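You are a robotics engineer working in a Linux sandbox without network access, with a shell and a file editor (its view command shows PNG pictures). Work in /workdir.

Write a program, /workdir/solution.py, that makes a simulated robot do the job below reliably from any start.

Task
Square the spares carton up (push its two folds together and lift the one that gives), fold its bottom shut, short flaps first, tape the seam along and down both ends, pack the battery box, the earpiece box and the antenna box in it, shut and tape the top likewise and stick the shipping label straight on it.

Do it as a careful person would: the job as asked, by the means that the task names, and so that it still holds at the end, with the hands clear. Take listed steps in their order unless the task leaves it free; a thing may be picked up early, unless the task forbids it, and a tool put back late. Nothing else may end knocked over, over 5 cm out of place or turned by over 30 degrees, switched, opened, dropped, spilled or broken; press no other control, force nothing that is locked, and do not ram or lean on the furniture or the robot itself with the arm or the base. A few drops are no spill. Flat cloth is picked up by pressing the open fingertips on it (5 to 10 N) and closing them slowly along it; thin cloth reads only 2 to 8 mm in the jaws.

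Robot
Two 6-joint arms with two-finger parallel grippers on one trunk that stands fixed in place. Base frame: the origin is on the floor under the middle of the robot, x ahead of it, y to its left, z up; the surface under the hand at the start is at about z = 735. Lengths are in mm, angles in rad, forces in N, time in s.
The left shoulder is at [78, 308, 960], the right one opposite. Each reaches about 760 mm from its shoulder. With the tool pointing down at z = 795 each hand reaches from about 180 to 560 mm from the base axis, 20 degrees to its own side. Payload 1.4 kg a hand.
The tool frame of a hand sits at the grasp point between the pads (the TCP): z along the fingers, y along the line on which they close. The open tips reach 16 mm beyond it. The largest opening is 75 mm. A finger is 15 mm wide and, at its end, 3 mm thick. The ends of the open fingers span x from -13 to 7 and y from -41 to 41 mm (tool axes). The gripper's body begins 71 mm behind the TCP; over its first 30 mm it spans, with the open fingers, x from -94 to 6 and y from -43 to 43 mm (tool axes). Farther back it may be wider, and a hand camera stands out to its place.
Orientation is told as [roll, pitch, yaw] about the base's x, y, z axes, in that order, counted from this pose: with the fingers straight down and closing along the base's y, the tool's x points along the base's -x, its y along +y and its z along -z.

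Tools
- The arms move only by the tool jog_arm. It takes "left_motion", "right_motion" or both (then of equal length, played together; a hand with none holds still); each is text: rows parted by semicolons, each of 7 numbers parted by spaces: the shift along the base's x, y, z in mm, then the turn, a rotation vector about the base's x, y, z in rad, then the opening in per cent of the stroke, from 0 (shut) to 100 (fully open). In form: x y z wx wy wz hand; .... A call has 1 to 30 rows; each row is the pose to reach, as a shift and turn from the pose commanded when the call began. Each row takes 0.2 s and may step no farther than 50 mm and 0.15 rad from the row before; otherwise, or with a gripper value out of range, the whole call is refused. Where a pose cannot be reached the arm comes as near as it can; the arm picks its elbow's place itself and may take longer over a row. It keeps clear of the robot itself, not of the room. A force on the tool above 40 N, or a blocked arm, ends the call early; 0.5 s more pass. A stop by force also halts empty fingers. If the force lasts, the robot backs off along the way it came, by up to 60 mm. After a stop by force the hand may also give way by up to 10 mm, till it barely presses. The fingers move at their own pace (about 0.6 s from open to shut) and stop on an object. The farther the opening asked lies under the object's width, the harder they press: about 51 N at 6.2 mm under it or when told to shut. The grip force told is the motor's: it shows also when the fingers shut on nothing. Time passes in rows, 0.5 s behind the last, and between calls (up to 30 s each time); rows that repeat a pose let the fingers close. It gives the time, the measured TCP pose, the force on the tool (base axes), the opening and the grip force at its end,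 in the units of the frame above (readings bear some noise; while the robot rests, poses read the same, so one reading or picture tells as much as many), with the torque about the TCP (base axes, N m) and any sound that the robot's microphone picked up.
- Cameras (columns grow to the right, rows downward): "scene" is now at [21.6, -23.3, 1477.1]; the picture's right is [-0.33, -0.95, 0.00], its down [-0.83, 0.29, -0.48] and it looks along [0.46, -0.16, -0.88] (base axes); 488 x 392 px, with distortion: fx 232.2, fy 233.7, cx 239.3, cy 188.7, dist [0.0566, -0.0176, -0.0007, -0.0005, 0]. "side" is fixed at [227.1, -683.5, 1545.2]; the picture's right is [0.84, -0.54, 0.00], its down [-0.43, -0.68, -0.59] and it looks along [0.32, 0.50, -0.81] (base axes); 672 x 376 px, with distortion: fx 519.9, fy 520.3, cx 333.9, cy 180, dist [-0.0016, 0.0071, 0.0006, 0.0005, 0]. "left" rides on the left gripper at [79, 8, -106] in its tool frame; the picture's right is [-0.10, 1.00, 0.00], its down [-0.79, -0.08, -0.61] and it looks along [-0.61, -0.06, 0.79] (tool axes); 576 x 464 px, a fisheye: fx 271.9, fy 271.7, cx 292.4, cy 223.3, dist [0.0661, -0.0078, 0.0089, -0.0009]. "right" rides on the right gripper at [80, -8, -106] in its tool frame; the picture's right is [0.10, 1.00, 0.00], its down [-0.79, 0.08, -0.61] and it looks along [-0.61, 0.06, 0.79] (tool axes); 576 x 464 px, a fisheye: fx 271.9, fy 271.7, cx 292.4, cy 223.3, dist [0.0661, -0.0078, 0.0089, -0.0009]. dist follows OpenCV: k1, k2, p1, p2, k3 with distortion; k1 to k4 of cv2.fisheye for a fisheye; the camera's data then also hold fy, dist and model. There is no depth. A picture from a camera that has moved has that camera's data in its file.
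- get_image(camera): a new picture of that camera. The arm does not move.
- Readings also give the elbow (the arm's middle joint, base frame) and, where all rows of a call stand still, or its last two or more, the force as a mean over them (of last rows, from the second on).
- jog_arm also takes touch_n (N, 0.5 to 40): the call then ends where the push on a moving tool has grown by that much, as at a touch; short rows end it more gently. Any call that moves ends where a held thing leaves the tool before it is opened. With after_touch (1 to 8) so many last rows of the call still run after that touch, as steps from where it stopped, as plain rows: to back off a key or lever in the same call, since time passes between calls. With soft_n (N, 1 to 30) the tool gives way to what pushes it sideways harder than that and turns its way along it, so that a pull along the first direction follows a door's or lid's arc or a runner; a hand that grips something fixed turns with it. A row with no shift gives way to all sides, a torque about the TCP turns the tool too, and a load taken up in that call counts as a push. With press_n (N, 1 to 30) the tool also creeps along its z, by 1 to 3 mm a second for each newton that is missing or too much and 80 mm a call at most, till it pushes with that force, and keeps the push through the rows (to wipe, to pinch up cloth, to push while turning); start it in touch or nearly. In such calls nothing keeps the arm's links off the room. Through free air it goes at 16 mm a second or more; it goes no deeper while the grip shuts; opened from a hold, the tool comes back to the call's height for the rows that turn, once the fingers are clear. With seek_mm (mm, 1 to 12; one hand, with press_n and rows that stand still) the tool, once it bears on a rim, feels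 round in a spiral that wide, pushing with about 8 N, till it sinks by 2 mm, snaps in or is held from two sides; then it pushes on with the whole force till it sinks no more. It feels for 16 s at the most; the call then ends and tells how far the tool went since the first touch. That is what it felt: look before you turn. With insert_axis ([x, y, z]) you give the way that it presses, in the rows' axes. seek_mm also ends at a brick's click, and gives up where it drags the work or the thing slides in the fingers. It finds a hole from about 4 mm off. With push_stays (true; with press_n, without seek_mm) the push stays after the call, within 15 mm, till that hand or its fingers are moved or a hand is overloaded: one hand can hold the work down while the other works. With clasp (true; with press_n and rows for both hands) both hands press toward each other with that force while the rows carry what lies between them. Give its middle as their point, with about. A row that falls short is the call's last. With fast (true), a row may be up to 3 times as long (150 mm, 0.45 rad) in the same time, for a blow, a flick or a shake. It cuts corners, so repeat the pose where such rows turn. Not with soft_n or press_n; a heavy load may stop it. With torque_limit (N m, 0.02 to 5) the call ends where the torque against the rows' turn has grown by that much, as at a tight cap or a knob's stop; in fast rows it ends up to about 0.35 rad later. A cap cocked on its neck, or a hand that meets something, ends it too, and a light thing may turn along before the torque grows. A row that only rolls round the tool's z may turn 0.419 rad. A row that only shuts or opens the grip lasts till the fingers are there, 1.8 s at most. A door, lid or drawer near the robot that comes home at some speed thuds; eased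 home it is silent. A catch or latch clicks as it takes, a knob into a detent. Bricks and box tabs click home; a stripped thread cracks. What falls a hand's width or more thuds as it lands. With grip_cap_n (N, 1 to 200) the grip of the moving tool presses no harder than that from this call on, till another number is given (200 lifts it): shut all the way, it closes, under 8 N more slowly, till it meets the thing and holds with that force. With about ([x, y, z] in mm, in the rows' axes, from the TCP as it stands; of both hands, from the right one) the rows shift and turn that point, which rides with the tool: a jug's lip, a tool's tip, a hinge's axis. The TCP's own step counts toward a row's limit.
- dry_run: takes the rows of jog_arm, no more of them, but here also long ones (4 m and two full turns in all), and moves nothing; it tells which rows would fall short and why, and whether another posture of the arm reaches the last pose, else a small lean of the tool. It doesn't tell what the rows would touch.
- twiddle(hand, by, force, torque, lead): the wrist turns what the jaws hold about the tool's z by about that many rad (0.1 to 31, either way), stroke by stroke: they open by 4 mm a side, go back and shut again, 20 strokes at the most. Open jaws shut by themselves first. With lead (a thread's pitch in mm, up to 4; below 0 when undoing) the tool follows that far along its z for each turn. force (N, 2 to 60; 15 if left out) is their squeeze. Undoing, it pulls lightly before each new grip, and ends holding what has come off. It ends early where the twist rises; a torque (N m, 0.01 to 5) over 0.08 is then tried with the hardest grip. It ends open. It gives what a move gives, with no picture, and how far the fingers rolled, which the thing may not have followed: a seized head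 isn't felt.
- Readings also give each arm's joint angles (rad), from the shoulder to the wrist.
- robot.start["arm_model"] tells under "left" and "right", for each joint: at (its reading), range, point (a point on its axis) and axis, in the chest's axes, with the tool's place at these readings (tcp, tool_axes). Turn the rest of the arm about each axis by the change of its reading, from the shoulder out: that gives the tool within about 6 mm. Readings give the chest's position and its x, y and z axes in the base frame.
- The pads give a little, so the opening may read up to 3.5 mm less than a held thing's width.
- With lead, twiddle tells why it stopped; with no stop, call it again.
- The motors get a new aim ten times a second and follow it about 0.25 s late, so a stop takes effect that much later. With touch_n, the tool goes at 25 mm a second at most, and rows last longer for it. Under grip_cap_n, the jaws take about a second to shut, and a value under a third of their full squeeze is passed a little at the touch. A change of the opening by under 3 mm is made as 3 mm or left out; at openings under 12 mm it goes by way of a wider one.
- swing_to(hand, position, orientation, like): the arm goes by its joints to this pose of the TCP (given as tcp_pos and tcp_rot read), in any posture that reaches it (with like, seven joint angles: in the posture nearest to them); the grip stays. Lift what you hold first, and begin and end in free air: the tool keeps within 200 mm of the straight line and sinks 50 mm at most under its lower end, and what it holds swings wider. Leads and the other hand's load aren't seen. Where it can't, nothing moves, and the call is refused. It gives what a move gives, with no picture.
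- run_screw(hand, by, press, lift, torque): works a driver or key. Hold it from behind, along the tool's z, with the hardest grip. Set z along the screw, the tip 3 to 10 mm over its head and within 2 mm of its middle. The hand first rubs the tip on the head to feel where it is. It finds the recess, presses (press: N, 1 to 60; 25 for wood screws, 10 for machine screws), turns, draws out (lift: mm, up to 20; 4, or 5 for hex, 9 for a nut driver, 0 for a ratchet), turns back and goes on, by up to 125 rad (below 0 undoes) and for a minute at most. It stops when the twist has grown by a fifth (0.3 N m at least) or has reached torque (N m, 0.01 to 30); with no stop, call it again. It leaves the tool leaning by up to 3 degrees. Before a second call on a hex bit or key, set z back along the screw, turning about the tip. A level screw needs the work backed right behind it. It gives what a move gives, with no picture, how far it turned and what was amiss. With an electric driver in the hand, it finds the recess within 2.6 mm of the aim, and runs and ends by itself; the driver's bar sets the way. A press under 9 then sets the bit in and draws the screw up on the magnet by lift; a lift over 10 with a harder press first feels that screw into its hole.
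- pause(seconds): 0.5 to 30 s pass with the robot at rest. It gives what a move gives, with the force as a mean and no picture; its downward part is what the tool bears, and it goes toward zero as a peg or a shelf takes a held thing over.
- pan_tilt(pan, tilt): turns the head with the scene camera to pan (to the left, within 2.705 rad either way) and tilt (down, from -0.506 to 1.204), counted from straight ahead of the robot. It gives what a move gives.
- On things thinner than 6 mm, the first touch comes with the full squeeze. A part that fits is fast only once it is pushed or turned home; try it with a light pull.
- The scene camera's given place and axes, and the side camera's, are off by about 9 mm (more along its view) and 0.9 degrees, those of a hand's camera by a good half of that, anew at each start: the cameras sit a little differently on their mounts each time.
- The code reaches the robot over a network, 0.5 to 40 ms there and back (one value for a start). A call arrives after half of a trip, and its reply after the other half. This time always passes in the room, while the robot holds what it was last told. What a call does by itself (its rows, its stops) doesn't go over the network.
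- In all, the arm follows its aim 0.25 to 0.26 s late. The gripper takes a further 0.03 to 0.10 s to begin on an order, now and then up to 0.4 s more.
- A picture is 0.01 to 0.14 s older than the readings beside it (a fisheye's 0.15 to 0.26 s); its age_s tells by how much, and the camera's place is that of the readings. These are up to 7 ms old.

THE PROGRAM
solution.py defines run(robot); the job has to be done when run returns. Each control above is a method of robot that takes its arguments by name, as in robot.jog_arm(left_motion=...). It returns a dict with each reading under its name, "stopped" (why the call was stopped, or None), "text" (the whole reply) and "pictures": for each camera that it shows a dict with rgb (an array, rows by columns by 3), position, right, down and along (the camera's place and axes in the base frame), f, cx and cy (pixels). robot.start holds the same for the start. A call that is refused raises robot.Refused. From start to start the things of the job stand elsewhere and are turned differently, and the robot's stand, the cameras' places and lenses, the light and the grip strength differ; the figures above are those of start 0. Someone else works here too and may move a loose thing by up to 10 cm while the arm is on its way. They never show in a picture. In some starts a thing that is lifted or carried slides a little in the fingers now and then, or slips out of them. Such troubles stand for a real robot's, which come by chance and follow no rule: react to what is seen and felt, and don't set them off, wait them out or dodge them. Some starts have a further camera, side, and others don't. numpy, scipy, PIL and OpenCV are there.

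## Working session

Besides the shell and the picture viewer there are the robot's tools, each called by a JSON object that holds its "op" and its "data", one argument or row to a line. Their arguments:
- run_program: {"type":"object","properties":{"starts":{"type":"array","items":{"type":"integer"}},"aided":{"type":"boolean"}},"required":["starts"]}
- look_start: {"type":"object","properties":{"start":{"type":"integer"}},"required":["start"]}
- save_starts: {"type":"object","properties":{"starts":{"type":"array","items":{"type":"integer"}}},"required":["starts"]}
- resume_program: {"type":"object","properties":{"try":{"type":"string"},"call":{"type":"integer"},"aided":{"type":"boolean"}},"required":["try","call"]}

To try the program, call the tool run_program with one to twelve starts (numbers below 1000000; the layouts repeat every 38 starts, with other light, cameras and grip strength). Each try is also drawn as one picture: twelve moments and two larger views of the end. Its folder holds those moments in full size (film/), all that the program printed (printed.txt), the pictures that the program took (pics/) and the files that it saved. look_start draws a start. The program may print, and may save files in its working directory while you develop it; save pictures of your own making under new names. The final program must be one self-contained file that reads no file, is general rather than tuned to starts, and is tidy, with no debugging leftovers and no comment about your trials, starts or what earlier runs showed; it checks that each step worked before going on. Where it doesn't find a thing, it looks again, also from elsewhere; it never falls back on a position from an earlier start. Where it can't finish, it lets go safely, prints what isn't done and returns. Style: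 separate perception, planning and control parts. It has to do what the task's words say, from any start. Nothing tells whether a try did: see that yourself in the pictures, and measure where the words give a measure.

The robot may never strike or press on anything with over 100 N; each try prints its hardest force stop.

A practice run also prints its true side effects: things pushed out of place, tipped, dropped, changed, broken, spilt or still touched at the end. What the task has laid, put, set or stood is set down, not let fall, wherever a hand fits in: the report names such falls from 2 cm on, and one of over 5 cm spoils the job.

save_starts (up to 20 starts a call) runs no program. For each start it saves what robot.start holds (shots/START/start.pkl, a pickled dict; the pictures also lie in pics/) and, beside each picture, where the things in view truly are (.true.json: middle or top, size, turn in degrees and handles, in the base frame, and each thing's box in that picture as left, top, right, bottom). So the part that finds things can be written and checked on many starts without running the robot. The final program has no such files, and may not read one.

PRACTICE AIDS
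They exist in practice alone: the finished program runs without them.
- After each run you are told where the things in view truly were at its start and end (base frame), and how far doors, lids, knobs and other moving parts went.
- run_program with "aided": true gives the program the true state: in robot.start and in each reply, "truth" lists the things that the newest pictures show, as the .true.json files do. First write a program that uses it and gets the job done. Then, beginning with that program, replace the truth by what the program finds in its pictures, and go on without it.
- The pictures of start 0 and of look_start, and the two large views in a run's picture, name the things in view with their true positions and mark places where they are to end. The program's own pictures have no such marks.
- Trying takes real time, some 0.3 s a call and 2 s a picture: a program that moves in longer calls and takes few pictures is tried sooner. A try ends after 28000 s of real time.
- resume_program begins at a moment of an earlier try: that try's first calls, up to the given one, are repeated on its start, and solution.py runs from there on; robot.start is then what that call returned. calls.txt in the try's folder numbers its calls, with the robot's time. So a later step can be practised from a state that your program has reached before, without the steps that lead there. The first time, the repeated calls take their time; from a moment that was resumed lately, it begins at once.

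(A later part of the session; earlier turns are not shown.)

```bash
cd /workdir && cat src/geometry.py src/things.py src/control.py
```

```text
"""Squares a flat carton up, tapes its bottom, packs three boxes, tapes the top and sticks the label on.

Lengths are in mm and forces in N. Angles are in degrees, but for those of the joints, which are in rad.
The parts: geometry, the things of the job, perception, planning, control, and the steps of the job.
"""
import re
from dataclasses import dataclass, replace
from itertools import combinations, permutations, product

import cv2
import numpy as np
from scipy.spatial.transform import Rotation

# ======================================================================================================================
# Geometry
# ======================================================================================================================

EX, EY, EZ = np.eye(3)
ZERO = np.zeros(3)
DOWN = np.diag([-1.0, 1.0, -1.0])                       # tool axes with the fingers straight down
AHEAD = np.array([[0, 0, 1.0], [0, 1, 0], [-1, 0, 0]])  # tool axes with all joints at zero
HANDS = ('left', 'right')
OTHER = {'left': 'right', 'right': 'left'}
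ARM_FOOT = {'left': np.array([60.0, 300.0, 960.0]), 'right': np.array([60.0, -300.0, 960.0])}
LOWEST = np.array([-2.58, -1.535, -1.535, -1.535, -1.535, -2.059])
HIGHEST = np.array([2.58, 2.059, 1.483, 1.535, 1.535, 2.059])
UPPER_ARM, FOREARM, FOREARM_BEND = 264.0, np.hypot(245, 60), np.arctan2(60, 245)
TIP = 16.0                                              # from the TCP to the fingertips
STROKE = 0.75                                           # mm of opening for one per cent


class Failed(Exception):
    """A step could not be done; the text says what was amiss."""


def vec(*numbers):
    return np.array(numbers, float)


def norm(v):
    return np.linalg.norm(v, axis=-1)


def unit(v):
    return v / norm(v)[..., None]


def sin(angle):
    return np.sin(np.radians(angle))


def cos(angle):
    return np.cos(np.radians(angle))


def ramp(value, low, high):
    return np.clip((value - low) / (high - low), 0, 1)


def heading(v):
    return np.degrees(np.arctan2(v[1], v[0]))


def wrapped(angle, period=360):
    return (angle + period / 2) % period - period / 2


def spin(axis, radians):
    """Rotation matrices about a coordinate axis, for one angle or an array of them."""
    c, s = np.cos(radians), np.sin(radians)
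    R = np.zeros(np.shape(radians) + (3, 3))
    i, j = (axis + 1) % 3, (axis + 2) % 3
    R[..., axis, axis], R[..., i, i], R[..., j, j], R[..., j, i], R[..., i, j] = 1, c, c, s, -s
    return R


def rx(angle):
    return spin(0, np.radians(angle))


def ry(angle):
    return spin(1, np.radians(angle))


def rz(angle):
    return spin(2, np.radians(angle))


def from_rotvec(v):
    return Rotation.from_rotvec(v).as_matrix()


def rotvec(R):
    return Rotation.from_matrix(R).as_rotvec()


def frame(z, x):
    """Axes with this z, and with their x as near to this x as can be."""
    z = unit(z)
    x = unit(x - z * (x @ z))
    return np.column_stack([x, np.cross(z, x), z])


def attitude(tilt, toward, roll=0.0):
    """Tool axes: the fingers tilted from straight down toward a heading, then rolled about themselves."""
    return rz(toward) @ ry(-np.asarray(tilt)) @ DOWN @ rz(roll)


def grid(*choices):
    """One column for each list of choices, with a row for each of their combinations."""
    return np.array(list(product(*choices)), float).T


def between(a, b, share):
    """The pose a share of the way from pose a to pose b."""
    return a[0] + (b[0] - a[0]) * share, from_rotvec(rotvec(b[1] @ a[1].T) * share) @ a[1]


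def links(hand, joints):
    """Shoulder, elbow, start of the forearm, wrist, wrist hub and TCP, and the tool's axes, for joints (..., 6)."""
    R = spin(2, joints[..., 0])
    shoulder = ARM_FOOT[hand] + R @ vec(20, 0, 0)
    R = R @ spin(1, joints[..., 1])
    elbow = shoulder + R @ vec(0, 0, UPPER_ARM)
    R = R @ spin(1, joints[..., 2])
    fore, wrist = elbow + R @ vec(40, 0, 55), elbow + R @ vec(245, 0, 60)
    R = R @ spin(1, joints[..., 3])
    hub = wrist + R @ vec(74, 0, 0)
    R = R @ spin(2, -joints[..., 4]) @ spin(0, joints[..., 5])
    return shoulder, elbow, fore, wrist, hub, hub + R @ vec(166.3, 0, -44), R @ AHEAD


def tool_pose(hand, joints):
    return links(hand, joints)[5:]


def solve(hand, p, R):
    """The joints for tool poses (..., 3), (..., 3, 3), and their least margin to a limit: below 0 is out of reach."""
    hub = p - 166.3 * R[..., 2] - 44 * R[..., 0] - ARM_FOOT[hand]
    swing = np.arctan2(hub[..., 1], hub[..., 0])
    M = spin(2, -swing) @ R @ AHEAD.T
    pitch = np.arctan2(-M[..., 2, 0], M[..., 0, 0])
    out, up = np.hypot(hub[..., 0], hub[..., 1]) - 20 - 74 * np.cos(pitch), hub[..., 2] + 74 * np.sin(pitch)
    span = np.hypot(out, up)
    bend = np.arccos(np.clip((span ** 2 - UPPER_ARM ** 2 - FOREARM ** 2) / (2 * UPPER_ARM * FOREARM), -1, 1))
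    shoulder = np.arctan2(out, up) - np.arctan2(FOREARM * np.sin(bend), UPPER_ARM + FOREARM * np.cos(bend))
    elbow = bend - np.pi / 2 + FOREARM_BEND
    joints = np.stack([swing, shoulder, elbow, pitch - shoulder - elbow, -np.arcsin(np.clip(M[..., 1, 0], -1, 1)),
                       np.arctan2(-M[..., 1, 2], M[..., 1, 1])], -1)
    margin = np.minimum(joints - LOWEST, HIGHEST - joints).min(-1)
    return joints, np.minimum(margin, (UPPER_ARM + FOREARM - 8 - span) / 100)


def jacobian(hand, joints):
    """6 x 6: the TCP's shift and turn for a unit turn of each joint."""
    shoulder, elbow, _, wrist, hub, p, R = links(hand, joints)
    pitch_axis = spin(2, joints[0]) @ EY
    axes = [EZ, pitch_axis, pitch_axis, pitch_axis, np.cross(pitch_axis, unit(hub - wrist)), R[:, 2]]
    at = [ARM_FOOT[hand], shoulder, elbow, wrist, hub, hub]
    return np.column_stack([np.r_[np.cross(axis, p - point), axis] for axis, point in zip(axes, at)])


class Block:
    """A box in the room: its middle, its axes and its half sizes."""

    def __init__(self, middle, R, half):
        self.middle, self.R, self.half = np.array(middle, float), R, np.array(half, float)

    def gap(self, points):
        d = np.abs((points - self.middle) @ self.R) - self.half
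        return norm(np.maximum(d, 0)) + np.minimum(d.max(-1), 0)

    def faces(self):
        """The six faces, each as four corners."""
        square = vec((-1, -1), (1, -1), (1, 1), (-1, 1))
        unit_faces = np.array([np.insert(square, axis, side, 1) for axis in range(3) for side in (-1, 1)])
        return self.middle + (unit_faces * self.half) @ self.R.T


class Balls:
    """A body in the room, covered by balls."""

    def __init__(self, middles, radii):
        self.middles, self.radii = middles.reshape(-1, 3), np.broadcast_to(radii, middles.shape[:-1]).ravel()

    def gap(self, points):
        squares = (points ** 2).sum(-1)[..., None] - 2 * points @ self.middles.T + (self.middles ** 2).sum(-1)
        return (np.sqrt(np.maximum(squares, 0)) - self.radii).min(-1)


PLATFORM = Block((-32, 0, 593), np.eye(3), (200, 390, 300))
MAST = Block((0, 0, 1250), np.eye(3), (50, 50, 350))
HAND_BALLS = vec((-44, 0, -200, 42), (-44, 0, -150, 42), (-66, 0, -92, 42), (-26, 0, -92, 42),
                 (79, 0, -106, 20), (35, 0, -125, 14))
FINGER_BALLS = vec((-3, 2, 9, 8), (-8, 5, -8, 13), (-18, 9, -32, 20), (-34, 12, -58, 26))
ARM_RADII = vec(40, 40, 40, 40, 37, 37, 37, 37, 40)


def tool_balls(grip, held=None):
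    """Balls (x, y, z, radius in tool axes) that cover the hand at this opening, and what it holds."""
    finger = FINGER_BALLS + vec(0, grip * STROKE / 2, 0, 0)
    return np.vstack([HAND_BALLS, finger, finger * vec(1, -1, 1, 1)] + ([] if held is None else [held]))


def arm_balls(hand, joints, tool):
    """The middles (..., n, 3) and radii (n) of balls that cover an arm, from the shoulder out, and its tool."""
    shoulder, elbow, fore, wrist, _, p, R = links(hand, joints)
    arm = [shoulder + (elbow - shoulder) * share for share in (0.3, 0.55, 0.8, 1)]
    arm += [fore + (wrist - fore) * share for share in (0, 0.25, 0.5, 0.75, 1)]
    middles = np.concatenate([np.stack(arm, -2), p[..., None, :] + tool[:, :3] @ np.swapaxes(R, -1, -2)], -2)
    return middles, np.r_[ARM_RADII, tool[:, 3]]
from geometry import *

# ======================================================================================================================
# The things of the job
# ======================================================================================================================

TABLE = 735.0
HALF_LONG, HALF_WIDE, FLAP = 123.5, 88.5, 85.0          # the carton's outside
RIM_BOTTOM_UP, RIM_UPRIGHT = 920.0, 836.0               # height of the upper flaps' creases
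SIDES = {'left': -EX, 'right': EX, 'front': -EY, 'back': EY}
SHORT_FLAPS, LONG_FLAPS = ('right', 'left'), ('back', 'front')
BOX_SIZES = {'battery box': (90, 52, 28), 'earpiece box': (70, 50, 32), 'antenna box': (120, 34, 26)}
LABEL_LONG, LABEL_WIDE, FEEDER_TOP = 114.0, 76.0, 810.0


def sheet(corner, one_way, other_way):
    return np.array([corner, corner + one_way, corner + one_way + other_way, corner + other_way])


@dataclass(frozen=True)
class Placed:
    """A thing's place on the table. Its own axes are a (along it), b (across it) and z."""
    x: float
    y: float
    yaw: float

    @property
    def xy(self):
        return vec(self.x, self.y)

    @property
    def R(self):
        return rz(self.yaw)

    @property
    def a(self):
        return self.R[:, 0]

    @property
    def b(self):
        return self.R[:, 1]

    @property
    def origin(self):
        return vec(self.x, self.y, TABLE)

    def at(self, along, across=0.0, up=0.0):
        return self.world(vec(along, across, up))

    def world(self, points):
        return self.origin + points @ self.R.T

    def local(self, points):
        return (points - self.origin) @ self.R

    def put(self, spot):
        return replace(self, x=spot.x, y=spot.y, yaw=spot.yaw)

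    def shifted(self, shift):
        return replace(self, x=self.x + shift[0], y=self.y + shift[1])

    def toward(self, spot, share):
        x, y = self.xy + (spot.xy - self.xy) * share
        return replace(self, x=x, y=y, yaw=self.yaw + wrapped(spot.yaw - self.yaw) * share)

    def near(self, spot, distance, angle):
        return norm(self.xy - spot.xy) < distance and abs(wrapped(self.yaw - spot.yaw)) < angle

    def block(self, middle, half):
        return Block(self.at(*middle), self.R, half)

    def faces(self):
        return np.concatenate([block.faces() for block in self.blocks()])


@dataclass(frozen=True)
class Table(Placed):
    """The table, placed by its front left corner."""

    def faces(self):
        return self.world(sheet(ZERO, 300 * EX, -800 * EY))[None]

    def blocks(self):
        return [self.block((450, -900, -35), (450, 900, 35))]

    def inside(self, points):
        """How far points lie from the front and left edges."""
        local = self.local(points)
        return np.minimum(local[..., 0], -local[..., 1])


@dataclass(frozen=True)
class Leaflet(Placed):
    """The leaflet, placed by the middle of its foot; it leans back along a."""

    def faces(self):
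        return self.world(sheet(-210 * EY, 420 * EY, vec(67, 0, 132)))[None]

    def blocks(self):
        return [Block(self.at(93, 0, 120), self.R @ ry(27), (30, 210, 150))]


@dataclass(frozen=True)
class Feeder(Placed):
    """The label feeder, placed by the middle of the label that it offers at its end toward -a."""

    def blocks(self):
        return [self.block((26, 0, 37.5), (59, 60, 37.5))]


@dataclass(frozen=True)
class Label(Placed):
    z: float = FEEDER_TOP

    def faces(self):
        corner = vec(-LABEL_LONG / 2, -LABEL_WIDE / 2, self.z - TABLE)
        return self.world(sheet(corner, LABEL_LONG * EX, LABEL_WIDE * EY))[None]

    def blocks(self):
        return [self.block((0, 0, self.z - TABLE), (LABEL_LONG / 2, LABEL_WIDE / 2, 1))]


@dataclass(frozen=True)
class Box(Placed):
    name: str = ''
    floor: float = TABLE

    @property
    def size(self):
        return vec(*BOX_SIZES[self.name])

    def blocks(self):
        return [self.block((0, 0, self.floor - TABLE + self.size[2] / 2), self.size / 2)]


@dataclass(frozen=True)
class Gun(Placed):
    """The tape gun, lying on its side; a points from the handle to the roller and b to the roll and the blade."""
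    MIDDLE = 29.0
    ROLL, ROLLER, HANDLE = vec(31, 7.5, 0), vec(140, -49.5, 0), vec(-93, -17, 0)
    GRIP, BALANCE, WEIGHT = vec(-54, -17, -4), vec(33, -5, 0), 5.4
    BALLS = vec((31, 7.5, 0, 58), (140, -49.5, 15, 14), (140, -49.5, -15, 14), (120, -35, 15, 18), (120, -35, -15, 18),
                (92, -25, 0, 30), (-90, -17, 0, 18), (-115, -17, 0, 18), (-140, -17, 0, 18))

    @property
    def origin(self):
        return vec(self.x, self.y, TABLE + self.MIDDLE)

    def blocks(self):
        return [self.block(self.HANDLE, (60, 11, 16)), self.block(self.ROLL, (50, 50, self.MIDDLE)),
                self.block((112, -35, 0), (42, 28, self.MIDDLE))]

    def faces(self):
        """The handle and the roll."""
        rim = self.ROLL + 24 * EZ + 55 * rz(np.arange(14) * 30.0)[:, :, 0]
        top = [[self.ROLL + 24 * EZ, *rim[i:i + 3]] for i in range(0, 12, 2)]
        side = [sheet(rim[i], rim[i + 1] - rim[i], -48 * EZ) for i in range(12)]
        return np.concatenate([self.blocks()[0].faces(), self.world(np.array(top + side))])


@dataclass(frozen=True)
class Tube(Placed):
    """The carton as it lies, placed by the middle of the long wall on the table; its top flaps point along b.

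    Its short walls lean toward a and rise by the angle: that is 2 when it is flat and 90 when it is square.
    """
    angle: float = 2.0
    HALF_FLOOR, WALL, HALF_DEEP = 120.0, 170.0, 136.0

    def section(self):
        """The corners of its outside, from the fold at -a round by the table."""
        rise = vec(cos(self.angle), 0, sin(self.angle)) * self.WALL + vec(0, 0, 7)
        foot = vec(self.HALF_FLOOR + 3 * sin(self.angle), 0, 0)
        return np.array([-foot, foot, foot + rise, -foot + rise])

    def faces(self):
        corners = self.section() - self.HALF_DEEP * EY
        sides = np.roll(corners, -1, 0) - corners
        return self.world(np.array([sheet(c, side, 2 * self.HALF_DEEP * EY) for c, side in zip(corners, sides)]))

    def blocks(self):
        low, high = self.section().min(0), self.section().max(0)
        return [self.block((low + high) / 2, (high - low) / 2 + self.HALF_DEEP * EY)]


@dataclass(frozen=True)
class Carton(Placed):
    """The carton as it stands, placed by the middle of its rim, with the angles of its upper flaps.

    A flap stands up at 0 and lies flat at 90. The skew turns the short walls out of square.
    """
    rim: float = RIM_BOTTOM_UP
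    skew: float = 0.0
    left: float = 0.0
    right: float = 0.0
    front: float = 0.0
    back: float = 0.0

    @property
    def origin(self):
        return vec(self.x, self.y, self.rim)

    @property
    def play(self):
        """About how far it may be out of square: a taped bottom or folded flaps hold it."""
        return 4.0 if self.rim == RIM_BOTTOM_UP and self.left + self.right < 120 else 0.5

    def crease(self, side):
        """The middle of a flap's crease, axes there (outward, along it, up), and its half length."""
        short = side in SHORT_FLAPS
        outward = self.R @ rz(self.skew * short) @ SIDES[side]
        reach = self.R @ rz(self.skew * (not short)) @ SIDES[side] * ((HALF_LONG if short else HALF_WIDE) - 2)
        middle = self.origin + reach + (-2 if short else 2) * EZ
        return middle, frame(EZ, outward), HALF_WIDE if short else HALF_LONG

    def wall(self, side):
        middle, R, half = self.crease(side)
        height = middle[2] - TABLE
        return Block(middle - height / 2 * EZ, R, (2, half, height / 2))

    def flap(self, side):
        middle, R, half = self.crease(side)
        R = R @ ry(-getattr(self, side))
        return Block(middle + R[:, 2] * FLAP / 2, R, (2, half - 4, FLAP / 2))

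    def blocks(self, without=()):
        return [part(side) for side in SIDES if side not in without for part in (self.wall, self.flap)]

    def body(self):
        """The carton up to its rim, as one block."""
        height = self.rim + 4 - TABLE
        return self.block((0, 0, 4 - height / 2), (HALF_LONG, HALF_WIDE, height / 2))

    def faces(self):
        return np.array([block.faces()[1] for block in self.blocks()] + [self.body().faces()[4]])

    def shut(self):
        return replace(self, left=90, right=90, front=90, back=90)
from planning import *

# ======================================================================================================================
# Control
# ======================================================================================================================

STIFFNESS = 1000 * vec(80, 80, 80, 10, 10, 10)          # of the joints, in N mm for one rad
RESTS = {'left': (vec(330, 380, 1000), vec(200, 560, 1000)), 'right': (vec(300, -540, 1000), vec(130, -640, 1000))}


class Load:
    """In tool axes: the point that a hand pushes with, and the balance point, weight and balls of what it holds."""

    def __init__(self, point=ZERO, balance=ZERO, weight=0.0, balls=None):
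        self.point, self.balance, self.weight, self.balls = point, balance, weight, balls

    def wrench(self, R, push):
        lift = self.weight * EZ
        return np.r_[push + lift, np.cross(R @ self.point, push) + np.cross(R @ self.balance, lift)]


class Arms:
    """Moves the arms. Their joints are springs, so a hand exerts a force by being sent beyond where it is to be."""

    def __init__(self, robot):
        self.robot, self.state = robot, robot.start
        self.things, self.sounds, self.unsure = {}, '', set(HANDS)
        self.sent, self.aims, self.loads = {}, {}, dict.fromkeys(HANDS, Load())
        for hand in HANDS:
            self.accept(hand, min(100.0, self.width(hand) / STROKE))

    def accept(self, hand, grip):
        """Takes the place where a hand is for the place where it was sent."""
        self.sent[hand], self.aims[hand] = self.pose(hand), Aim(*self.pose(hand), grip, ZERO)

    def pose(self, hand):
        turn = Rotation.from_euler('xyz', self.state[hand + '_tcp_rot']).as_matrix()
        return vec(*self.state[hand + '_tcp_pos']), turn @ DOWN

    def point(self, hand, in_tool=TIP * EZ):
        p, R = self.pose(hand)
        return p + R @ in_tool

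    def joints(self, hand):
        return solve(hand, *self.pose(hand))[0]

    def width(self, hand):
        return self.state[hand + '_width']

    def force(self, hand):
        """What the hand exerts, by how far its joints are bent."""
        joints, R, load = self.joints(hand), self.pose(hand)[1], self.loads[hand]
        levers = jacobian(hand, joints).T
        torques = STIFFNESS * (solve(hand, *self.sent[hand])[0] - joints) - levers @ load.wrench(R, ZERO)
        levers = levers[:, :3] + np.cross(levers[:, 3:], R @ load.point)
        trust = vec(1, 1, 1, 6, 6, 6)
        return np.linalg.lstsq(levers * trust[:, None], torques * trust, rcond=None)[0]

    def tool(self, hand, grip=None):
        return tool_balls(self.width(hand) / STROKE if grip is None else grip, self.loads[hand].balls)

    def balls(self, hands, extra):
        covers = [arm_balls(hand, self.joints(hand), self.tool(hand)) for hand in hands]
        middles, radii = (np.concatenate(part) for part in zip(*covers))
        return Balls(middles, radii + extra * np.where(radii > 30, 1.5, 1))

    def obstacles(self, *without):
        return [block for name, thing in self.things.items() if name not in without for block in thing.blocks()]

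    def command(self, hand, aim):
        joints, margin = solve(hand, aim.p, aim.R)
        if margin < -0.02:
            raise Failed(f'the {hand} hand cannot reach {aim.p.round()}')
        joints = joints + jacobian(hand, joints).T @ self.loads[hand].wrench(aim.R, aim.push) / STIFFNESS
        return tool_pose(hand, np.clip(joints, LOWEST + vec(0, 0, 0.25, 0, 0, 0) + 0.01, HIGHEST - 0.01))

    def call(self, control, **arguments):
        try:
            self.state = getattr(self.robot, control)(**arguments)
        except self.robot.Refused as refusal:
            raise Failed(f'{control} was refused: {refusal}') from refusal
        self.sounds += f" {self.state.get('heard', '')}"

    def pause(self, seconds):
        self.call('pause', seconds=seconds)

    def play(self, aims, **options):
        """Plays lists of aims of equal length, one list for a hand."""
        rows, last = [], self.sent
        for now in zip(*aims.values()):
            goals = {hand: self.command(hand, aim) for hand, aim in zip(aims, now)}
            parts = 1 + int(max(max(norm(p - last[hand][0]) / 48, norm(rotvec(R @ last[hand][1].T)) / 0.145)
                                for hand, (p, R) in goals.items()))
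            rows += [{hand: (between(last[hand], goals[hand], part / parts), aim) for hand, aim in zip(aims, now)}
                     for part in range(1, parts + 1)]
            last = goals
        while rows:
            rows = rows[self.send(rows[:30], options):]

    def send(self, rows, options):
        """Plays rows and tells how many are done with. A hold that is lost on the way is for the caller to check."""
        def text(hand, pose, aim):
            p, R = self.sent[hand]
            return ' '.join(f'{number:.4f}' for number in (*pose[0] - p, *rotvec(pose[1] @ R.T), aim.grip))

        motions = {hand + '_motion': '; '.join(text(hand, *row[hand]) for row in rows) for hand in rows[0]}
        self.call('jog_arm', **motions, **options)
        trouble = self.state['stopped'] or next((key for key in self.state if 'out of reach' in key), None)
        if not trouble:
            for hand, (pose, aim) in rows[-1].items():
                self.sent[hand], self.aims[hand] = pose, aim
            return len(rows)
        number = re.search(r'row (\d+)', trouble)
        done = int(number[1]) if number else 1
        for hand, (_, aim) in rows[done - 1].items():
            self.accept(hand, aim.grip)
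            self.unsure.add(hand)
        if 'left the tool' not in trouble:
            raise Failed(f'a move ended early: {trouble}')
        return max(done - 1, 1)

    def go(self, step=25.0, turn=0.1, rise=4.0, cap=None, **hands):
        """Straight moves through aims, for one hand or both in step. step, turn, rise: mm, rad and N for a row."""
        ways = {hand: [way] if isinstance(way, Aim) else list(way) for hand, way in hands.items()}
        rows = {hand: [self.aims[hand]] for hand in ways}
        for i in range(max(map(len, ways.values()))):
            legs = {hand: (rows[hand][-1], way[min(i, len(way) - 1)].after(rows[hand][-1])) for hand, way in ways.items()}
            count = 1 + int(0.999 * max(max(norm(b.p - a.p) / step, norm(rotvec(b.R @ a.R.T)) / turn,
                                            norm(b.push - a.push) / rise) for a, b in legs.values()))
            for hand, (a, b) in legs.items():
                rows[hand] += [Aim(*between((a.p, a.R), (b.p, b.R), share), b.grip, a.push + (b.push - a.push) * share)
                               for share in np.arange(1, count + 1) / count]
        self.play({hand: aims[1:] for hand, aims in rows.items()}, **({'grip_cap_n': cap} if cap else {}))

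    def jaws(self, hand, *grips, cap=None):
        self.go(cap=cap, **{hand: [Aim(grip=grip) for grip in grips]})

    def travel(self, hand, goal, step=45.0, turn=0.14):
        """Takes a hand through free air to an aim, round what stands in the way."""
        last = self.aims[hand]
        goal = replace(goal.after(last), push=ZERO)
        self.command(hand, goal)
        way = route(hand, solve(hand, last.p, last.R)[0], solve(hand, goal.p, goal.R)[0],
                    self.tool(hand, max(last.grip, goal.grip)), self.obstacles() + [self.balls([OTHER[hand]], 15)])
        if way is None:
            raise Failed(f'the {hand} arm has no free way to {goal.p.round()}')
        fine = np.vstack([np.linspace(a, b, 60) for a, b in zip(way, way[1:])])
        p, R = tool_pose(hand, fine)
        lengths = np.maximum(norm(np.diff(p, axis=0)) / step, norm(np.diff(R.reshape(-1, 9), axis=0)) / 1.414 / turn)
        passed = np.r_[0, np.cumsum(lengths)]
        marks = np.linspace(0, passed[-1], int(passed[-1]) + 2)[1:]
        joints = np.column_stack([np.interp(marks, passed, angles) for angles in fine.T])
        self.play({hand: [Aim(*tool_pose(hand, row), goal.grip, ZERO) for row in joints]})

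    def rest(self, hands=HANDS, wide=False):
        """Takes the hands out of the head camera's view, the one with more room first."""
        def room_of(hand):
            return clearance(hand, self.joints(hand), self.tool(hand), self.obstacles())

        for hand in sorted(hands, key=room_of, reverse=True):
            goal = Aim(RESTS[hand][wide], attitude(20, 0))
            if norm(self.aims[hand].p - goal.p) > 1:
                self.travel(hand, goal)
            if hand in self.unsure:
                self.call('swing_to', hand=hand, position=goal.p.tolist(), like=list(self.state[hand + '_joint angles']),
                          orientation=Rotation.from_matrix(goal.R @ DOWN).as_euler('xyz').tolist())
                self.sent[hand], self.aims[hand] = (goal.p, goal.R), goal.after(self.aims[hand])
                self.unsure.remove(hand)

    def let_go(self, hand):
        """Ends a hand's push, opens it unless it is shut, and draws it back and up as far as it can reach."""
        self.loads[hand] = Load()
        if min(norm(self.aims[hand].p - rest) for rest in RESTS[hand]) < 10:
            return
        grip = np.clip(self.width(hand) / STROKE + 15, 60, 100) if self.width(hand) > 1 else 0
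        self.go(**{hand: [Aim(push=ZERO), *[Aim(grip=grip)] * 3]})
        for choices in (((45, 10), (30, 0)), ((15, 60), (15, 30))):
            aim = self.aims[hand]
            goals = [aim.p - back * aim.R[:, 2] + up * EZ for back, up in choices]
            goals = [p for p in goals if ease(hand, p[None, None], aim.R[None, None], self.tool(hand), [])[0] > 0]
            if goals:
                self.go(step=15, **{hand: Aim(goals[0])})
```

```bash
cd /workdir && cat src/perception.py src/eyes.py
```

```text
from things import *

# ======================================================================================================================
# Perception
# ======================================================================================================================


def first_hits(start, rays, faces):
    """For each ray, the number of the first face that it meets (-1 for none) and how far away that is."""
    normals = unit(np.cross(faces[:, 1] - faces[:, 0], faces[:, 3] - faces[:, 0]))
    slope = rays @ normals.T
    ranges = ((faces[:, 0] - start) * normals).sum(-1) / np.where(np.abs(slope) < 1e-9, 1e-9, slope)
    inward = np.cross(normals[:, None], np.roll(faces, -1, 1) - faces)
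    margins = np.einsum('rk,fek->rfe', rays, inward) * ranges[..., None] + ((start - faces) * inward).sum(-1)
    ranges = np.where((margins >= 0).all(-1) & (ranges > 0), ranges, np.inf)
    return np.where(np.isfinite(ranges.min(1)), ranges.argmin(1), -1), ranges.min(1)


class Camera:
    """Maps between the pixels of one picture and the base frame."""

    def __init__(self, data, mount=None):
        u, _, vt = np.linalg.svd(np.column_stack([data['right'], data['down'], data['along']]))
        shift, turn = mount or (ZERO, np.eye(3))
        self.position, self.R = vec(*data['position']) + u @ vt @ shift, u @ vt @ turn
        self.focus, self.centre = vec(data['f'], data.get('fy', data['f'])), vec(data['cx'], data['cy'])
        self.k = vec(*data.get('dist', [0] * 5))
        self.fisheye = data.get('model') == 'fisheye'

    def project(self, points):
        seen, k = (points - self.position) @ self.R, self.k
        if self.fisheye:
            r = norm(seen[..., :2]) + 1e-9
            angle = np.minimum(np.arctan2(r, seen[..., 2]), 1.7)
            plane = seen[..., :2] * (angle * np.polyval([*k[3::-1], 1], angle ** 2) / r)[..., None]
        else:
            x, y = np.moveaxis(seen[..., :2] / np.maximum(seen[..., 2:], 1e-3), -1, 0)
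            r2 = np.minimum(x * x + y * y, 3.5)
            gain = np.polyval([k[4], k[1], k[0], 1], r2)
            plane = np.stack([x * gain + 2 * k[2] * x * y + k[3] * (r2 + 2 * x * x),
                              y * gain + 2 * k[3] * x * y + k[2] * (r2 + 2 * y * y)], -1)
        return plane * self.focus + self.centre

    def onto(self, points, z):
        """Where the rays through these points meet the level plane at z."""
        rays = points - self.position
        return self.position + rays * ((z - self.position[2]) / np.minimum(rays[..., 2], -1e-3))[..., None]


class Picture:
    """A picture with its camera, the arms that hide parts of it, and its colours as they differ from the table's."""

    def __init__(self, data, arms, mount=None):
        self.camera, self.arms = Camera(data, mount), arms
        self.rgb = np.asarray(data['rgb'], np.float32)
        logs = np.log(cv2.GaussianBlur(self.rgb, (0, 0), 0.6) + 4)
        shades = np.dstack([logs[..., 0] - logs[..., 1], logs[..., 1] - logs[..., 2], logs[..., 1]])
        self.red, self.yellow, self.light = np.moveaxis(shades - self.table_shade(shades), -1, 0)

    def table_shade(self, shades):
        """The table is the warmer one of the bright colours in the middle of the work."""
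        points = grid(range(330, 660, 8), range(-640, 170, 8), [TABLE]).T
        seen = self.sample(shades, points[self.shows(points)])
        if len(seen) < 50:
            seen = shades.reshape(-1, 3)
        bright = seen[seen[:, 2] >= np.percentile(seen[:, 2], 92) - 0.15]
        return np.median(bright[bright[:, 1] >= np.percentile(bright[:, 1], 35)], 0).astype(np.float32)

    def paint(self, colour):
        """For each pixel, how much it has of this colour, from 0 to 1."""
        red, yellow, light = self.red, self.yellow, self.light
        brown = 3.25 * red + 4.05 * yellow
        return {
            'brown': lambda: ramp(brown - 0.8 * np.clip(light, -0.3, 0.2), 0.45, 0.95) * ramp(red, 0, 0.05),
            'tape': lambda: ramp(brown, 1.9, 2.6) * ramp(red, 0.15, 0.22),
            'white': lambda: ramp(-brown, 0.3, 0.7) * ramp(light, -0.5, -0.25),
            'dark': lambda: ramp(-light, 0.6, 1.0),
            'table': lambda: ramp(light, -0.5, -0.25),
            'platform': lambda: ramp(-yellow, 0.1, 0.25) * ramp(-light, 0.3, 0.6),
            'gun': lambda: ramp(red, 0.19, 0.27),
            'battery box': lambda: ramp(-yellow, 0.35, 0.55) * ramp(-red, 0.2, 0.35) * ramp(light, -1.6, -1.2),
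            'earpiece box': lambda: ramp(-red, 0.17, 0.3) * ramp(yellow, -0.2, -0.05),
            'antenna box': lambda: ramp(yellow, 0.25, 0.45) * ramp(yellow - 2.5 * red, 0.05, 0.2) * ramp(red, -0.1, -0.03),
            'not table': lambda: np.max([ramp(np.hypot(red, yellow), 0.1, 0.22), ramp(-light, 0.5, 0.9),
                                         ramp(-yellow, 0.05, 0.12)], 0),
        }[colour]().astype(np.float32)

    def at(self, image, pixels):
        flat = pixels.reshape(-1, 2).astype(np.float32)
        rows = np.resize(flat, (len(flat) // 1000 + 1, 1000, 2))
        values = cv2.remap(image, rows, None, cv2.INTER_LINEAR, borderMode=cv2.BORDER_REPLICATE)
        return values.reshape(-1, *image.shape[2:])[:len(flat)].reshape(pixels.shape[:-1] + image.shape[2:])

    def sample(self, image, points):
        return self.at(image, self.camera.project(points))

    def spans(self, points, lengths):
        """The pixels that lengths cover at these points."""
        seen = (points - self.camera.position) @ self.camera.R
        return lengths * self.camera.focus[0] / np.maximum(norm(seen) if self.camera.fisheye else seen[..., 2], lengths)

    def spread(self, paint, thing, width):
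        """The paint, smeared over a width at a thing's place."""
        return cv2.dilate(paint, np.ones((1 + int(self.spans(thing.origin, width)),) * 2))

    def shows(self, points):
        """Which points lie in the picture with no arm before them."""
        pixels = self.camera.project(points)
        framed = ((pixels > 2) & (pixels < vec(*self.rgb.shape[1::-1]) - 3)).all(-1)
        rays, to_balls = points - self.camera.position, self.arms.middles - self.camera.position
        ranges = norm(rays)[..., None]
        along = np.clip((rays / ranges) @ to_balls.T, 0, ranges)
        squares = (to_balls ** 2).sum(-1) - 2 * along * ((rays / ranges) @ to_balls.T) + along ** 2
        return framed & (squares > self.arms.radii ** 2).all(-1)

    def locate(self, thing, evidence, reach, yaws, table=None, cell=4.0):
        """The place within reach, and on the table, where the thing covers the most evidence; also that a cell."""
        z = thing.faces()[..., 2].mean()
        shadows = [self.camera.onto(replace(thing, yaw=yaw).faces(), z)[..., :2] for yaw in yaws]
        low, high = np.min(shadows, (0, 1, 2)) - cell, np.max(shadows, (0, 1, 2)) + cell
        steps, size = int(reach / cell), np.ceil((high - low) / cell).astype(int)
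        xs, ys = (low[i] + cell * np.arange(-steps, size[i] + steps) for i in (0, 1))
        cells = np.stack(np.broadcast_arrays(xs[None], ys[:, None], z), -1)
        plan = (self.sample(evidence, cells) * self.shows(cells)).astype(np.float32)
        shifts = cell * np.dstack(np.meshgrid(*[np.arange(-steps, steps + 1)] * 2, [0]))
        allowed = True if table is None else table.inside(thing.origin + shifts) > 0
        best = -np.inf, thing, 0.0
        for yaw, shadow in zip(yaws, shadows):
            mask = np.zeros(size[::-1], np.uint8)
            for face in shadow:
                cv2.fillConvexPoly(mask, np.round((face - low) / cell * 8).astype(np.int32), 1, shift=3)
            scores = np.where(allowed, cv2.matchTemplate(plan, mask.astype(np.float32), cv2.TM_CCORR), -1e9)
            row, column = np.unravel_index(scores.argmax(), scores.shape)
            if scores.max() > best[0]:
                x, y = vec(thing.x, thing.y) + shifts[row, column, :2]
                best = scores.max(), replace(thing, x=x, y=y, yaw=yaw), scores.max() / mask.sum()
        return best[1:]

    def edges(self, faces, spacing):
        """Points on the faces' edges that can be seen, as (face, corner, share of the way to the next corner).

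        Also the direction across each edge in the picture, outward on the outline, and which ones are on the outline.
        """
        sides = np.roll(faces, -1, 1) - faces
        counts = np.maximum(norm(sides) / spacing, 1).astype(int)
        marks = np.array([(f, c, (i + 0.5) / n) for (f, c), n in np.ndenumerate(counts) for i in range(n)])
        face, corner, share = marks[:, 0].astype(int), marks[:, 1].astype(int), marks[:, 2:]
        points, start = faces[face, corner] + share * sides[face, corner], self.camera.position
        rays, ranges = unit(points - start), norm(points - start)
        aside = unit(np.cross(rays, sides[face, corner]) + 1e-9) * 2.5 / self.camera.focus[0]
        one, other = (first_hits(start, unit(rays + sign * aside), faces)[0] for sign in (1, -1))
        normals = unit(np.cross(sides[:, 0], sides[:, 1]))
        outline = (one < 0) != (other < 0)
        folded = (one >= 0) & (other >= 0) & (np.abs((normals[one] * normals[other]).sum(-1)) < 0.9)
        keep = (outline | folded) & (first_hits(start, rays, faces)[1] > ranges - 8) & self.shows(points)
        pixels = self.camera.project(points)
        across = self.camera.project(points + aside * (ranges * np.where(one < 0, 1, -1))[:, None]) - pixels
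        along = unit(self.camera.project(points + 0.01 * sides[face, corner]) - pixels + 1e-9)
        across = unit(across - along * (across * along).sum(-1, keepdims=True) + 1e-9)
        return (face[keep], corner[keep], share[keep]), across[keep], outline[keep]

    def snap(self, pixels, across, outline, paint, reach):
        """How far across from each pixel the best edge lies, and how clear it is, from 0 to 1."""
        offsets = np.arange(-reach - 2, reach + 2.1, 0.5)
        along = across[:, ::-1] * vec(1, -1)
        probes = pixels[:, None] + offsets[:, None] * across[:, None]
        colours = np.mean([self.at(self.rgb, probes + k * along[:, None]) for k in (-1, 0, 1)], 0)
        steps = norm(colours[:, 2:] - colours[:, :-2])[:, 2:-2] / (colours.mean((1, 2))[:, None] + 30)
        painted = self.at(paint, probes)
        falls = np.where(outline[:, None], ramp(painted[:, 1:-7] - painted[:, 7:-1], 0.1, 0.5), 0.6)
        peaks = (steps[:, 1:-1] >= steps[:, :-2]) & (steps[:, 1:-1] >= steps[:, 2:])
        clear = ramp(steps[:, 1:-1], 0.03, 0.12) * falls * peaks
        offsets = offsets[4:-4]
        best = (clear * np.sqrt(steps[:, 1:-1]) * np.exp(-(offsets / reach) ** 2)).argmax(1)
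        rows = np.arange(len(best))
        before, peak, after = (steps[rows, best + k] for k in (0, 1, 2))
        return offsets[best] + 0.25 * np.clip((after - before) / (2 * peak - before - after + 1e-9), -1, 1), clear[rows, best]

    def silhouette(self, faces):
        """The pixels that faces cover where no arm hides them."""
        mask, balls = np.zeros(self.light.shape, np.uint8), self.arms
        for face in self.camera.project(faces):
            cv2.fillConvexPoly(mask, np.round(face * 8).astype(np.int32), 1, shift=3)
        for pixel, radius in zip(self.camera.project(balls.middles), self.spans(balls.middles, balls.radii)):
            cv2.circle(mask, np.clip(pixel, -9999, 9999).astype(int).tolist(), int(radius), 0, -1)
        return mask

    def likeness(self, thing, paint):
        """How well the picture bears a thing out, by the paint within its outline and by its edges."""
        faces = thing.faces()
        (face, corner, share), across, outline = self.edges(faces, 7.0)
        if not len(face):
            return 0.0
        pixels = self.camera.project(faces[face, corner] * (1 - share) + faces[face, (corner + 1) % 4] * share)
        clear = self.snap(pixels, across, outline, paint, 1.0)[1]
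        return ((paint - 0.5) * self.silhouette(faces)).sum() + 3 * (clear - 0.25).sum()

    def refine(self, thing, paint, spreads, reaches=(4, 3, 2, 1.5), spacing=7.0, expected=None):
        """Fits the named fields of a thing to the edges in the picture; each may stray by about its spread.

        Gives the thing, and how many points of its outline show and which share of these lies on an edge.
        """
        names, spread = list(spreads), vec(*spreads.values())
        values, first = (vec(*(getattr(one, name) for name in names)) for one in (thing, expected or thing))

        def varied(v):
            return replace(thing, **dict(zip(names, v.tolist())))

        def pixels_of(v):
            faces = varied(v).faces()
            return self.camera.project(faces[face, corner] * (1 - share) + faces[face, (corner + 1) % 4] * share)

        for reach in reaches:
            (face, corner, share), across, outline = self.edges(varied(values).faces(), spacing)
            if outline.sum() < 4:
                return thing, 0, 0.0
            pixels = pixels_of(values)
            offsets, clear = self.snap(pixels, across, outline, paint, reach)
            slopes = np.column_stack([((pixels_of(values + step) - pixels) * across).sum(-1) / step.sum()
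                                      for step in np.diag(0.02 * spread)])
            change = np.zeros(len(names))
            for _ in range(5):
                weights = clear / (1 + ((offsets - slopes @ change) / (0.3 * reach)) ** 2)
                change = np.linalg.solve((slopes.T * weights) @ slopes + np.diag(spread ** -2),
                                         (slopes.T * weights) @ offsets + (first - values) / spread ** 2)
            values = values + change
        on_edge = (np.abs(offsets - slopes @ change) < 1) & (clear > 0.3)
        return varied(values), outline.sum(), on_edge[outline].mean()


@dataclass(frozen=True)
class Deck:
    """The top of the robot's own platform, as it seems to lie to a camera that sits a little off its told pose."""
    origin: np.ndarray
    x: float = 0.0
    y: float = 0.0
    z: float = 0.0
    roll: float = 0.0
    pitch: float = 0.0
    yaw: float = 0.0
    TOP = sheet(vec(153, -396, 910), 792 * EY, -221 * EX)

    @property
    def turn(self):
        return rz(self.yaw) @ ry(self.pitch) @ rx(self.roll)

    def faces(self):
        return (self.origin + (self.TOP - self.origin + vec(self.x, self.y, self.z)) @ self.turn.T)[None]


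def find_mount(picture):
    """How the head camera really sits, as a shift and a turn in its own axes; None if the platform doesn't show."""
    camera, paint = picture.camera, picture.paint('platform')
    deck, _ = picture.locate(Deck(camera.position), paint - 0.5, 48, (-2, -1, 0, 1, 2))
    spreads = dict(x=9, y=9, z=11, roll=0.9, pitch=0.9, yaw=0.9)
    deck, shown, fitting = picture.refine(deck, paint, spreads, (6, 5, 4, 3, 2, 1.5), 5.0, Deck(camera.position))
    if shown < 100 or fitting < 0.55:
        return None
    return -camera.R.T @ vec(deck.x, deck.y, deck.z), camera.R.T @ deck.turn.T @ camera.R


def find_table(picture):
    """The table by its front and left edges, where the picture gets darker."""
    def edge(lines, outward):
        shown = picture.shows(lines)
        level = np.where(shown, picture.sample(picture.paint('table'), lines), np.nan)
        falls = np.nansum(level[:-4] - level[4:], 1) / (5 + shown[4:].sum(1))
        return lines[2 + falls.argmax(), 0] @ np.abs(outward)

    front = edge(grid(range(420, 190, -3), range(-450, 120, 6), [TABLE]).T.reshape(77, -1, 3), -EX)
    left = edge(grid(front + np.arange(10, 150, 4), range(90, 540, 3), [TABLE]).T.reshape(-1, 150, 3).swapaxes(0, 1), EY)
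    table, shown, fitting = picture.refine(Table(front, left, 0), picture.paint('table'), dict(x=10, y=10, yaw=3), (6, 4, 2))
    return table if shown > 50 and fitting > 0.25 else None


def find_leaflet(picture, table):
    """The leaflet by its foot: white above it, and none of that before or beside it."""
    white = picture.paint('white')
    along, across = grid(np.linspace(-205, 205, 30), (10, 20))
    ends, up = grid((-1, 1), np.linspace(10, 70, 15))
    inner = np.r_[np.c_[0.45 * across, along, 0.89 * across], np.c_[0.45 * up, 200 * ends, 0.89 * up]]
    outer = np.r_[np.c_[-across, along, 0 * across], np.c_[0.45 * up, 222 * ends, 0.89 * up]]
    x, y, yaw = grid(table.x + np.arange(330, 600, 10), table.y + np.arange(-680, -300, 12), range(-16, 17, 4))
    inner, outer = (np.c_[x, y, 0 * x + TABLE][:, None] + p @ np.swapaxes(rz(yaw), 1, 2) for p in (inner, outer))
    score = ((picture.sample(white, inner) - picture.sample(white, outer)) * picture.shows(outer)).mean(1)
    best = score.argmax()
    leaflet = Leaflet(x[best], y[best], yaw[best])
    return picture.refine(leaflet, white, dict(x=10, y=10, yaw=4), (4, 2))[0] if score[best] > 0.15 else None


def find_box(picture, guess, reach, table):
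    hue = picture.paint(guess.name)
    other = cv2.morphologyEx(picture.paint('not table'), cv2.MORPH_CLOSE, np.ones((3, 3)), iterations=2)
    evidence = hue + other * picture.spread(hue, guess, 70) - 0.55
    box, cover = picture.locate(guess, evidence, reach, range(0, 180, 10), table)
    fits = [picture.refine(replace(box, yaw=box.yaw + turn), other, dict(x=10, y=10, yaw=10), spacing=4.0)
            for turn in (0, -7, 7)]
    box, shown, fitting = max(fits, key=lambda fit: picture.likeness(fit[0], other))
    return box if cover > 0.12 and shown > 25 and fitting > 0.4 else None


def find_feeder(picture, guess, reach, table):
    """The feeder by the white label in its dark frame."""
    white, dark = picture.paint('white'), picture.paint('dark')
    evidence = 2 * dark * picture.spread(white, guess, 90) + white * picture.spread(dark, guess, 90) - 0.7
    feeder, cover = picture.locate(guess, evidence, reach, range(-45, 46, 10), replace(table, y=table.y - 40))
    label, _ = picture.locate(Label(feeder.x, feeder.y, 0), white - 0.3, 40, range(-48, 49, 6), cell=3.0)
    label, shown, fitting = picture.refine(label, white, dict(x=10, y=10, yaw=10), spacing=4.0)
    return feeder.put(label) if cover > 0.1 and shown > 40 and fitting > 0.5 else None


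def find_gun(picture, guess, reach, yaws, table):
    paint = picture.paint('gun')
    gun, cover = picture.locate(guess, paint - 0.5, reach, yaws, table)
    gun, shown, fitting = picture.refine(gun, paint, dict(x=10, y=10, yaw=8), spacing=5.0)
    return gun if cover > 0.12 and shown > 30 and fitting > 0.4 else None


def find_flat(picture, guess, reach, yaws, table):
    """The flat carton. The slots between its upper flaps are dark, and lie nearer to the fold at -a."""
    brown = picture.paint('brown')
    flat, cover = picture.locate(guess, brown - 0.5, reach, yaws, table, 6.0)
    flat, shown, fitting = picture.refine(flat, brown, dict(x=10, y=10, yaw=5), (5, 3, 2, 1.5))
    if cover < 0.15 or shown < 60 or fitting < 0.5:
        return None
    x, y = flat.at(Tube.WALL)[:2]
    along, across = grid(range(40, 61, 2), np.r_[-128:-56:4, 60:132:4])

    def slots(tube):
        points = tube.world(np.c_[along, across, 0 * along + 13]).reshape(11, -1, 3)
        light = picture.sample(picture.light, points)
        return ((np.median(light, 0) - light.min(0)) * picture.shows(points).all(0)).sum()

    return max(flat, replace(flat, x=x, y=y, yaw=wrapped(flat.yaw + 180)), key=slots)


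def find_carton(picture, guess, reach, turn, table, doubts):
    """The lying or standing carton. doubts: field -> the values that it may have."""
    brown = picture.paint('brown')
    spreads = dict(x=10, y=10, yaw=5)
    if isinstance(guess, Tube):
        spreads['angle'] = 5
    else:
        spreads.update({side: 1.5 if getattr(guess, side) in (0, 90) else 6 for side in SIDES}, skew=guess.play)
    spreads.update(dict.fromkeys(doubts, 6))
    carton = guess
    for _ in range(2):
        carton, cover = picture.locate(carton, brown - 0.5, reach, carton.yaw + np.linspace(-turn, turn, 9), table)
        for name, values in doubts.items():
            carton = max((replace(carton, **{name: v}) for v in values), key=lambda c: picture.likeness(c, brown))
        reach, turn = 16, min(turn, 6)
    carton, shown, fitting = picture.refine(carton, brown, spreads)
    return carton if cover > 0.1 and shown > 50 and fitting > 0.55 else None


def has_moved(picture, thing, table):
    """Whether a thing lies well away from its place. Of a box, the colour tells enough."""
    if isinstance(thing, Box):
        block, = thing.blocks()
        paint = picture.paint(thing.name) > 0.6
        near, far = ((paint * picture.silhouette(Block(block.middle, block.R, block.half + (by, by, 0)).faces())).sum()
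                     for by in (18, 120))
        return near <= 0.9 * far
    paint = picture.paint('gun' if isinstance(thing, Gun) else 'brown') - 0.5
    seen, cover = picture.locate(thing, paint, 120, thing.yaw + vec(0, -6, 6, -14, 14, -25, 25), table)
    return not seen.near(thing, 24, 10) and cover > picture.locate(thing, paint, 12, [thing.yaw])[1] + 0.01


def find_label(picture, carton):
    """The label on the carton's top."""
    white = picture.paint('white')
    label, cover = picture.locate(Label(*carton.at(0, 20)[:2], carton.yaw, carton.rim + 5), white - 0.3, 66,
                                  carton.yaw + np.arange(-30, 31, 6), cell=3.0)
    label, shown, fitting = picture.refine(label, white, dict(x=10, y=10, yaw=10), spacing=4.0)
    return label if cover > 0.1 and shown > 40 and fitting > 0.5 else None


def taped_shares(picture, carton):
    """How much of the seam, and of the way down the left end, bears tape."""
    tape = picture.paint('tape')
    seam = grid(range(-114, 115, 4), range(-16, 17, 4), [5]).T.reshape(-1, 9, 3)
    end = grid(range(-32, -3, 2), range(-16, 17, 4), [-HALF_LONG]).T[:, ::-1].reshape(-1, 9, 3)
    return [(picture.sample(tape, carton.world(points)).mean(1) > 0.4).mean() for points in (seam, end)]


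def find_likeliest(picture, guesses, reach, turn, table):
    """The carton in that one of several states which the picture bears out best."""
    found = [find_carton(picture, guess, reach, turn, table, doubts) for guess, doubts in guesses]
    brown = picture.paint('brown')
    return max(filter(None, found), key=lambda carton: picture.likeness(carton, brown), default=None)


def find_roller(picture, carton, expected):
    return expected
from perception import *
from control import *

# ======================================================================================================================
# Looking
# ======================================================================================================================

GAZES = ((-0.08, 1.15), (-0.4, 1.05), (0.25, 1.1))      # the head's pan and tilt, in rad


class Eyes:
    """Takes pictures and looks for things in them, from other poses if need be."""

    def __init__(self, robot, arms):
        self.robot, self.arms, self.gaze, self.mount = robot, arms, None, None
        self.doubted = {}

    def picture(self, gaze=GAZES[0]):
        if gaze != self.gaze:
            self.arms.call('pan_tilt', pan=gaze[0], tilt=gaze[1])
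            self.gaze = gaze
        return Picture(self.robot.get_image(camera='scene')['pictures']['scene'], self.arms.balls(HANDS, 13), self.mount)

    def hand_picture(self, hand):
        p, R = self.arms.pose(hand)
        fingers = self.arms.tool(hand)[len(HAND_BALLS):]
        return Picture(self.robot.get_image(camera=hand)['pictures'][hand], Balls(p + fingers[:, :3] @ R.T, fingers[:, 3]))

    def search(self, finder, hands=HANDS):
        """What the finder makes of a picture, with these hands out of the way; None if no view shows it."""
        for wide in (False, True)[:1 + bool(hands)]:
            self.arms.rest(hands, wide)
            for gaze in GAZES:
                found = finder(self.picture(gaze))
                if found is not None:
                    return found
        return None

    def find(self, name, finder, hands=HANDS):
        """Searches for a thing, and notes it for the arms to keep clear of."""
        thing = self.search(finder, hands)
        if thing is None:
            raise Failed(f'the {name} was not found')
        self.arms.things[name] = thing
        return thing

    def calibrate(self):
        self.arms.rest()
        mounts = [mount for mount in (find_mount(self.picture(gaze)) for gaze in GAZES[::-1]) if mount]
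        if mounts:
            shifts, turns = zip(*mounts)
            self.mount = np.mean(shifts, 0), Rotation.from_matrix(turns).mean().as_matrix()

    def confirm(self, name, hand=None):
        """With a hand about to take it: makes sure that nobody has moved a thing, unless a new look has shown that."""
        thing, doubted = self.arms.things[name], self.doubted.pop(name, None)
        if doubted and doubted.near(thing, 15, 10):
            return
        if has_moved(self.hand_picture(hand) if hand else self.picture(), thing, self.arms.things['table']):
            self.doubted[name] = thing
            raise Failed(f'the {name} is not where it was')
```

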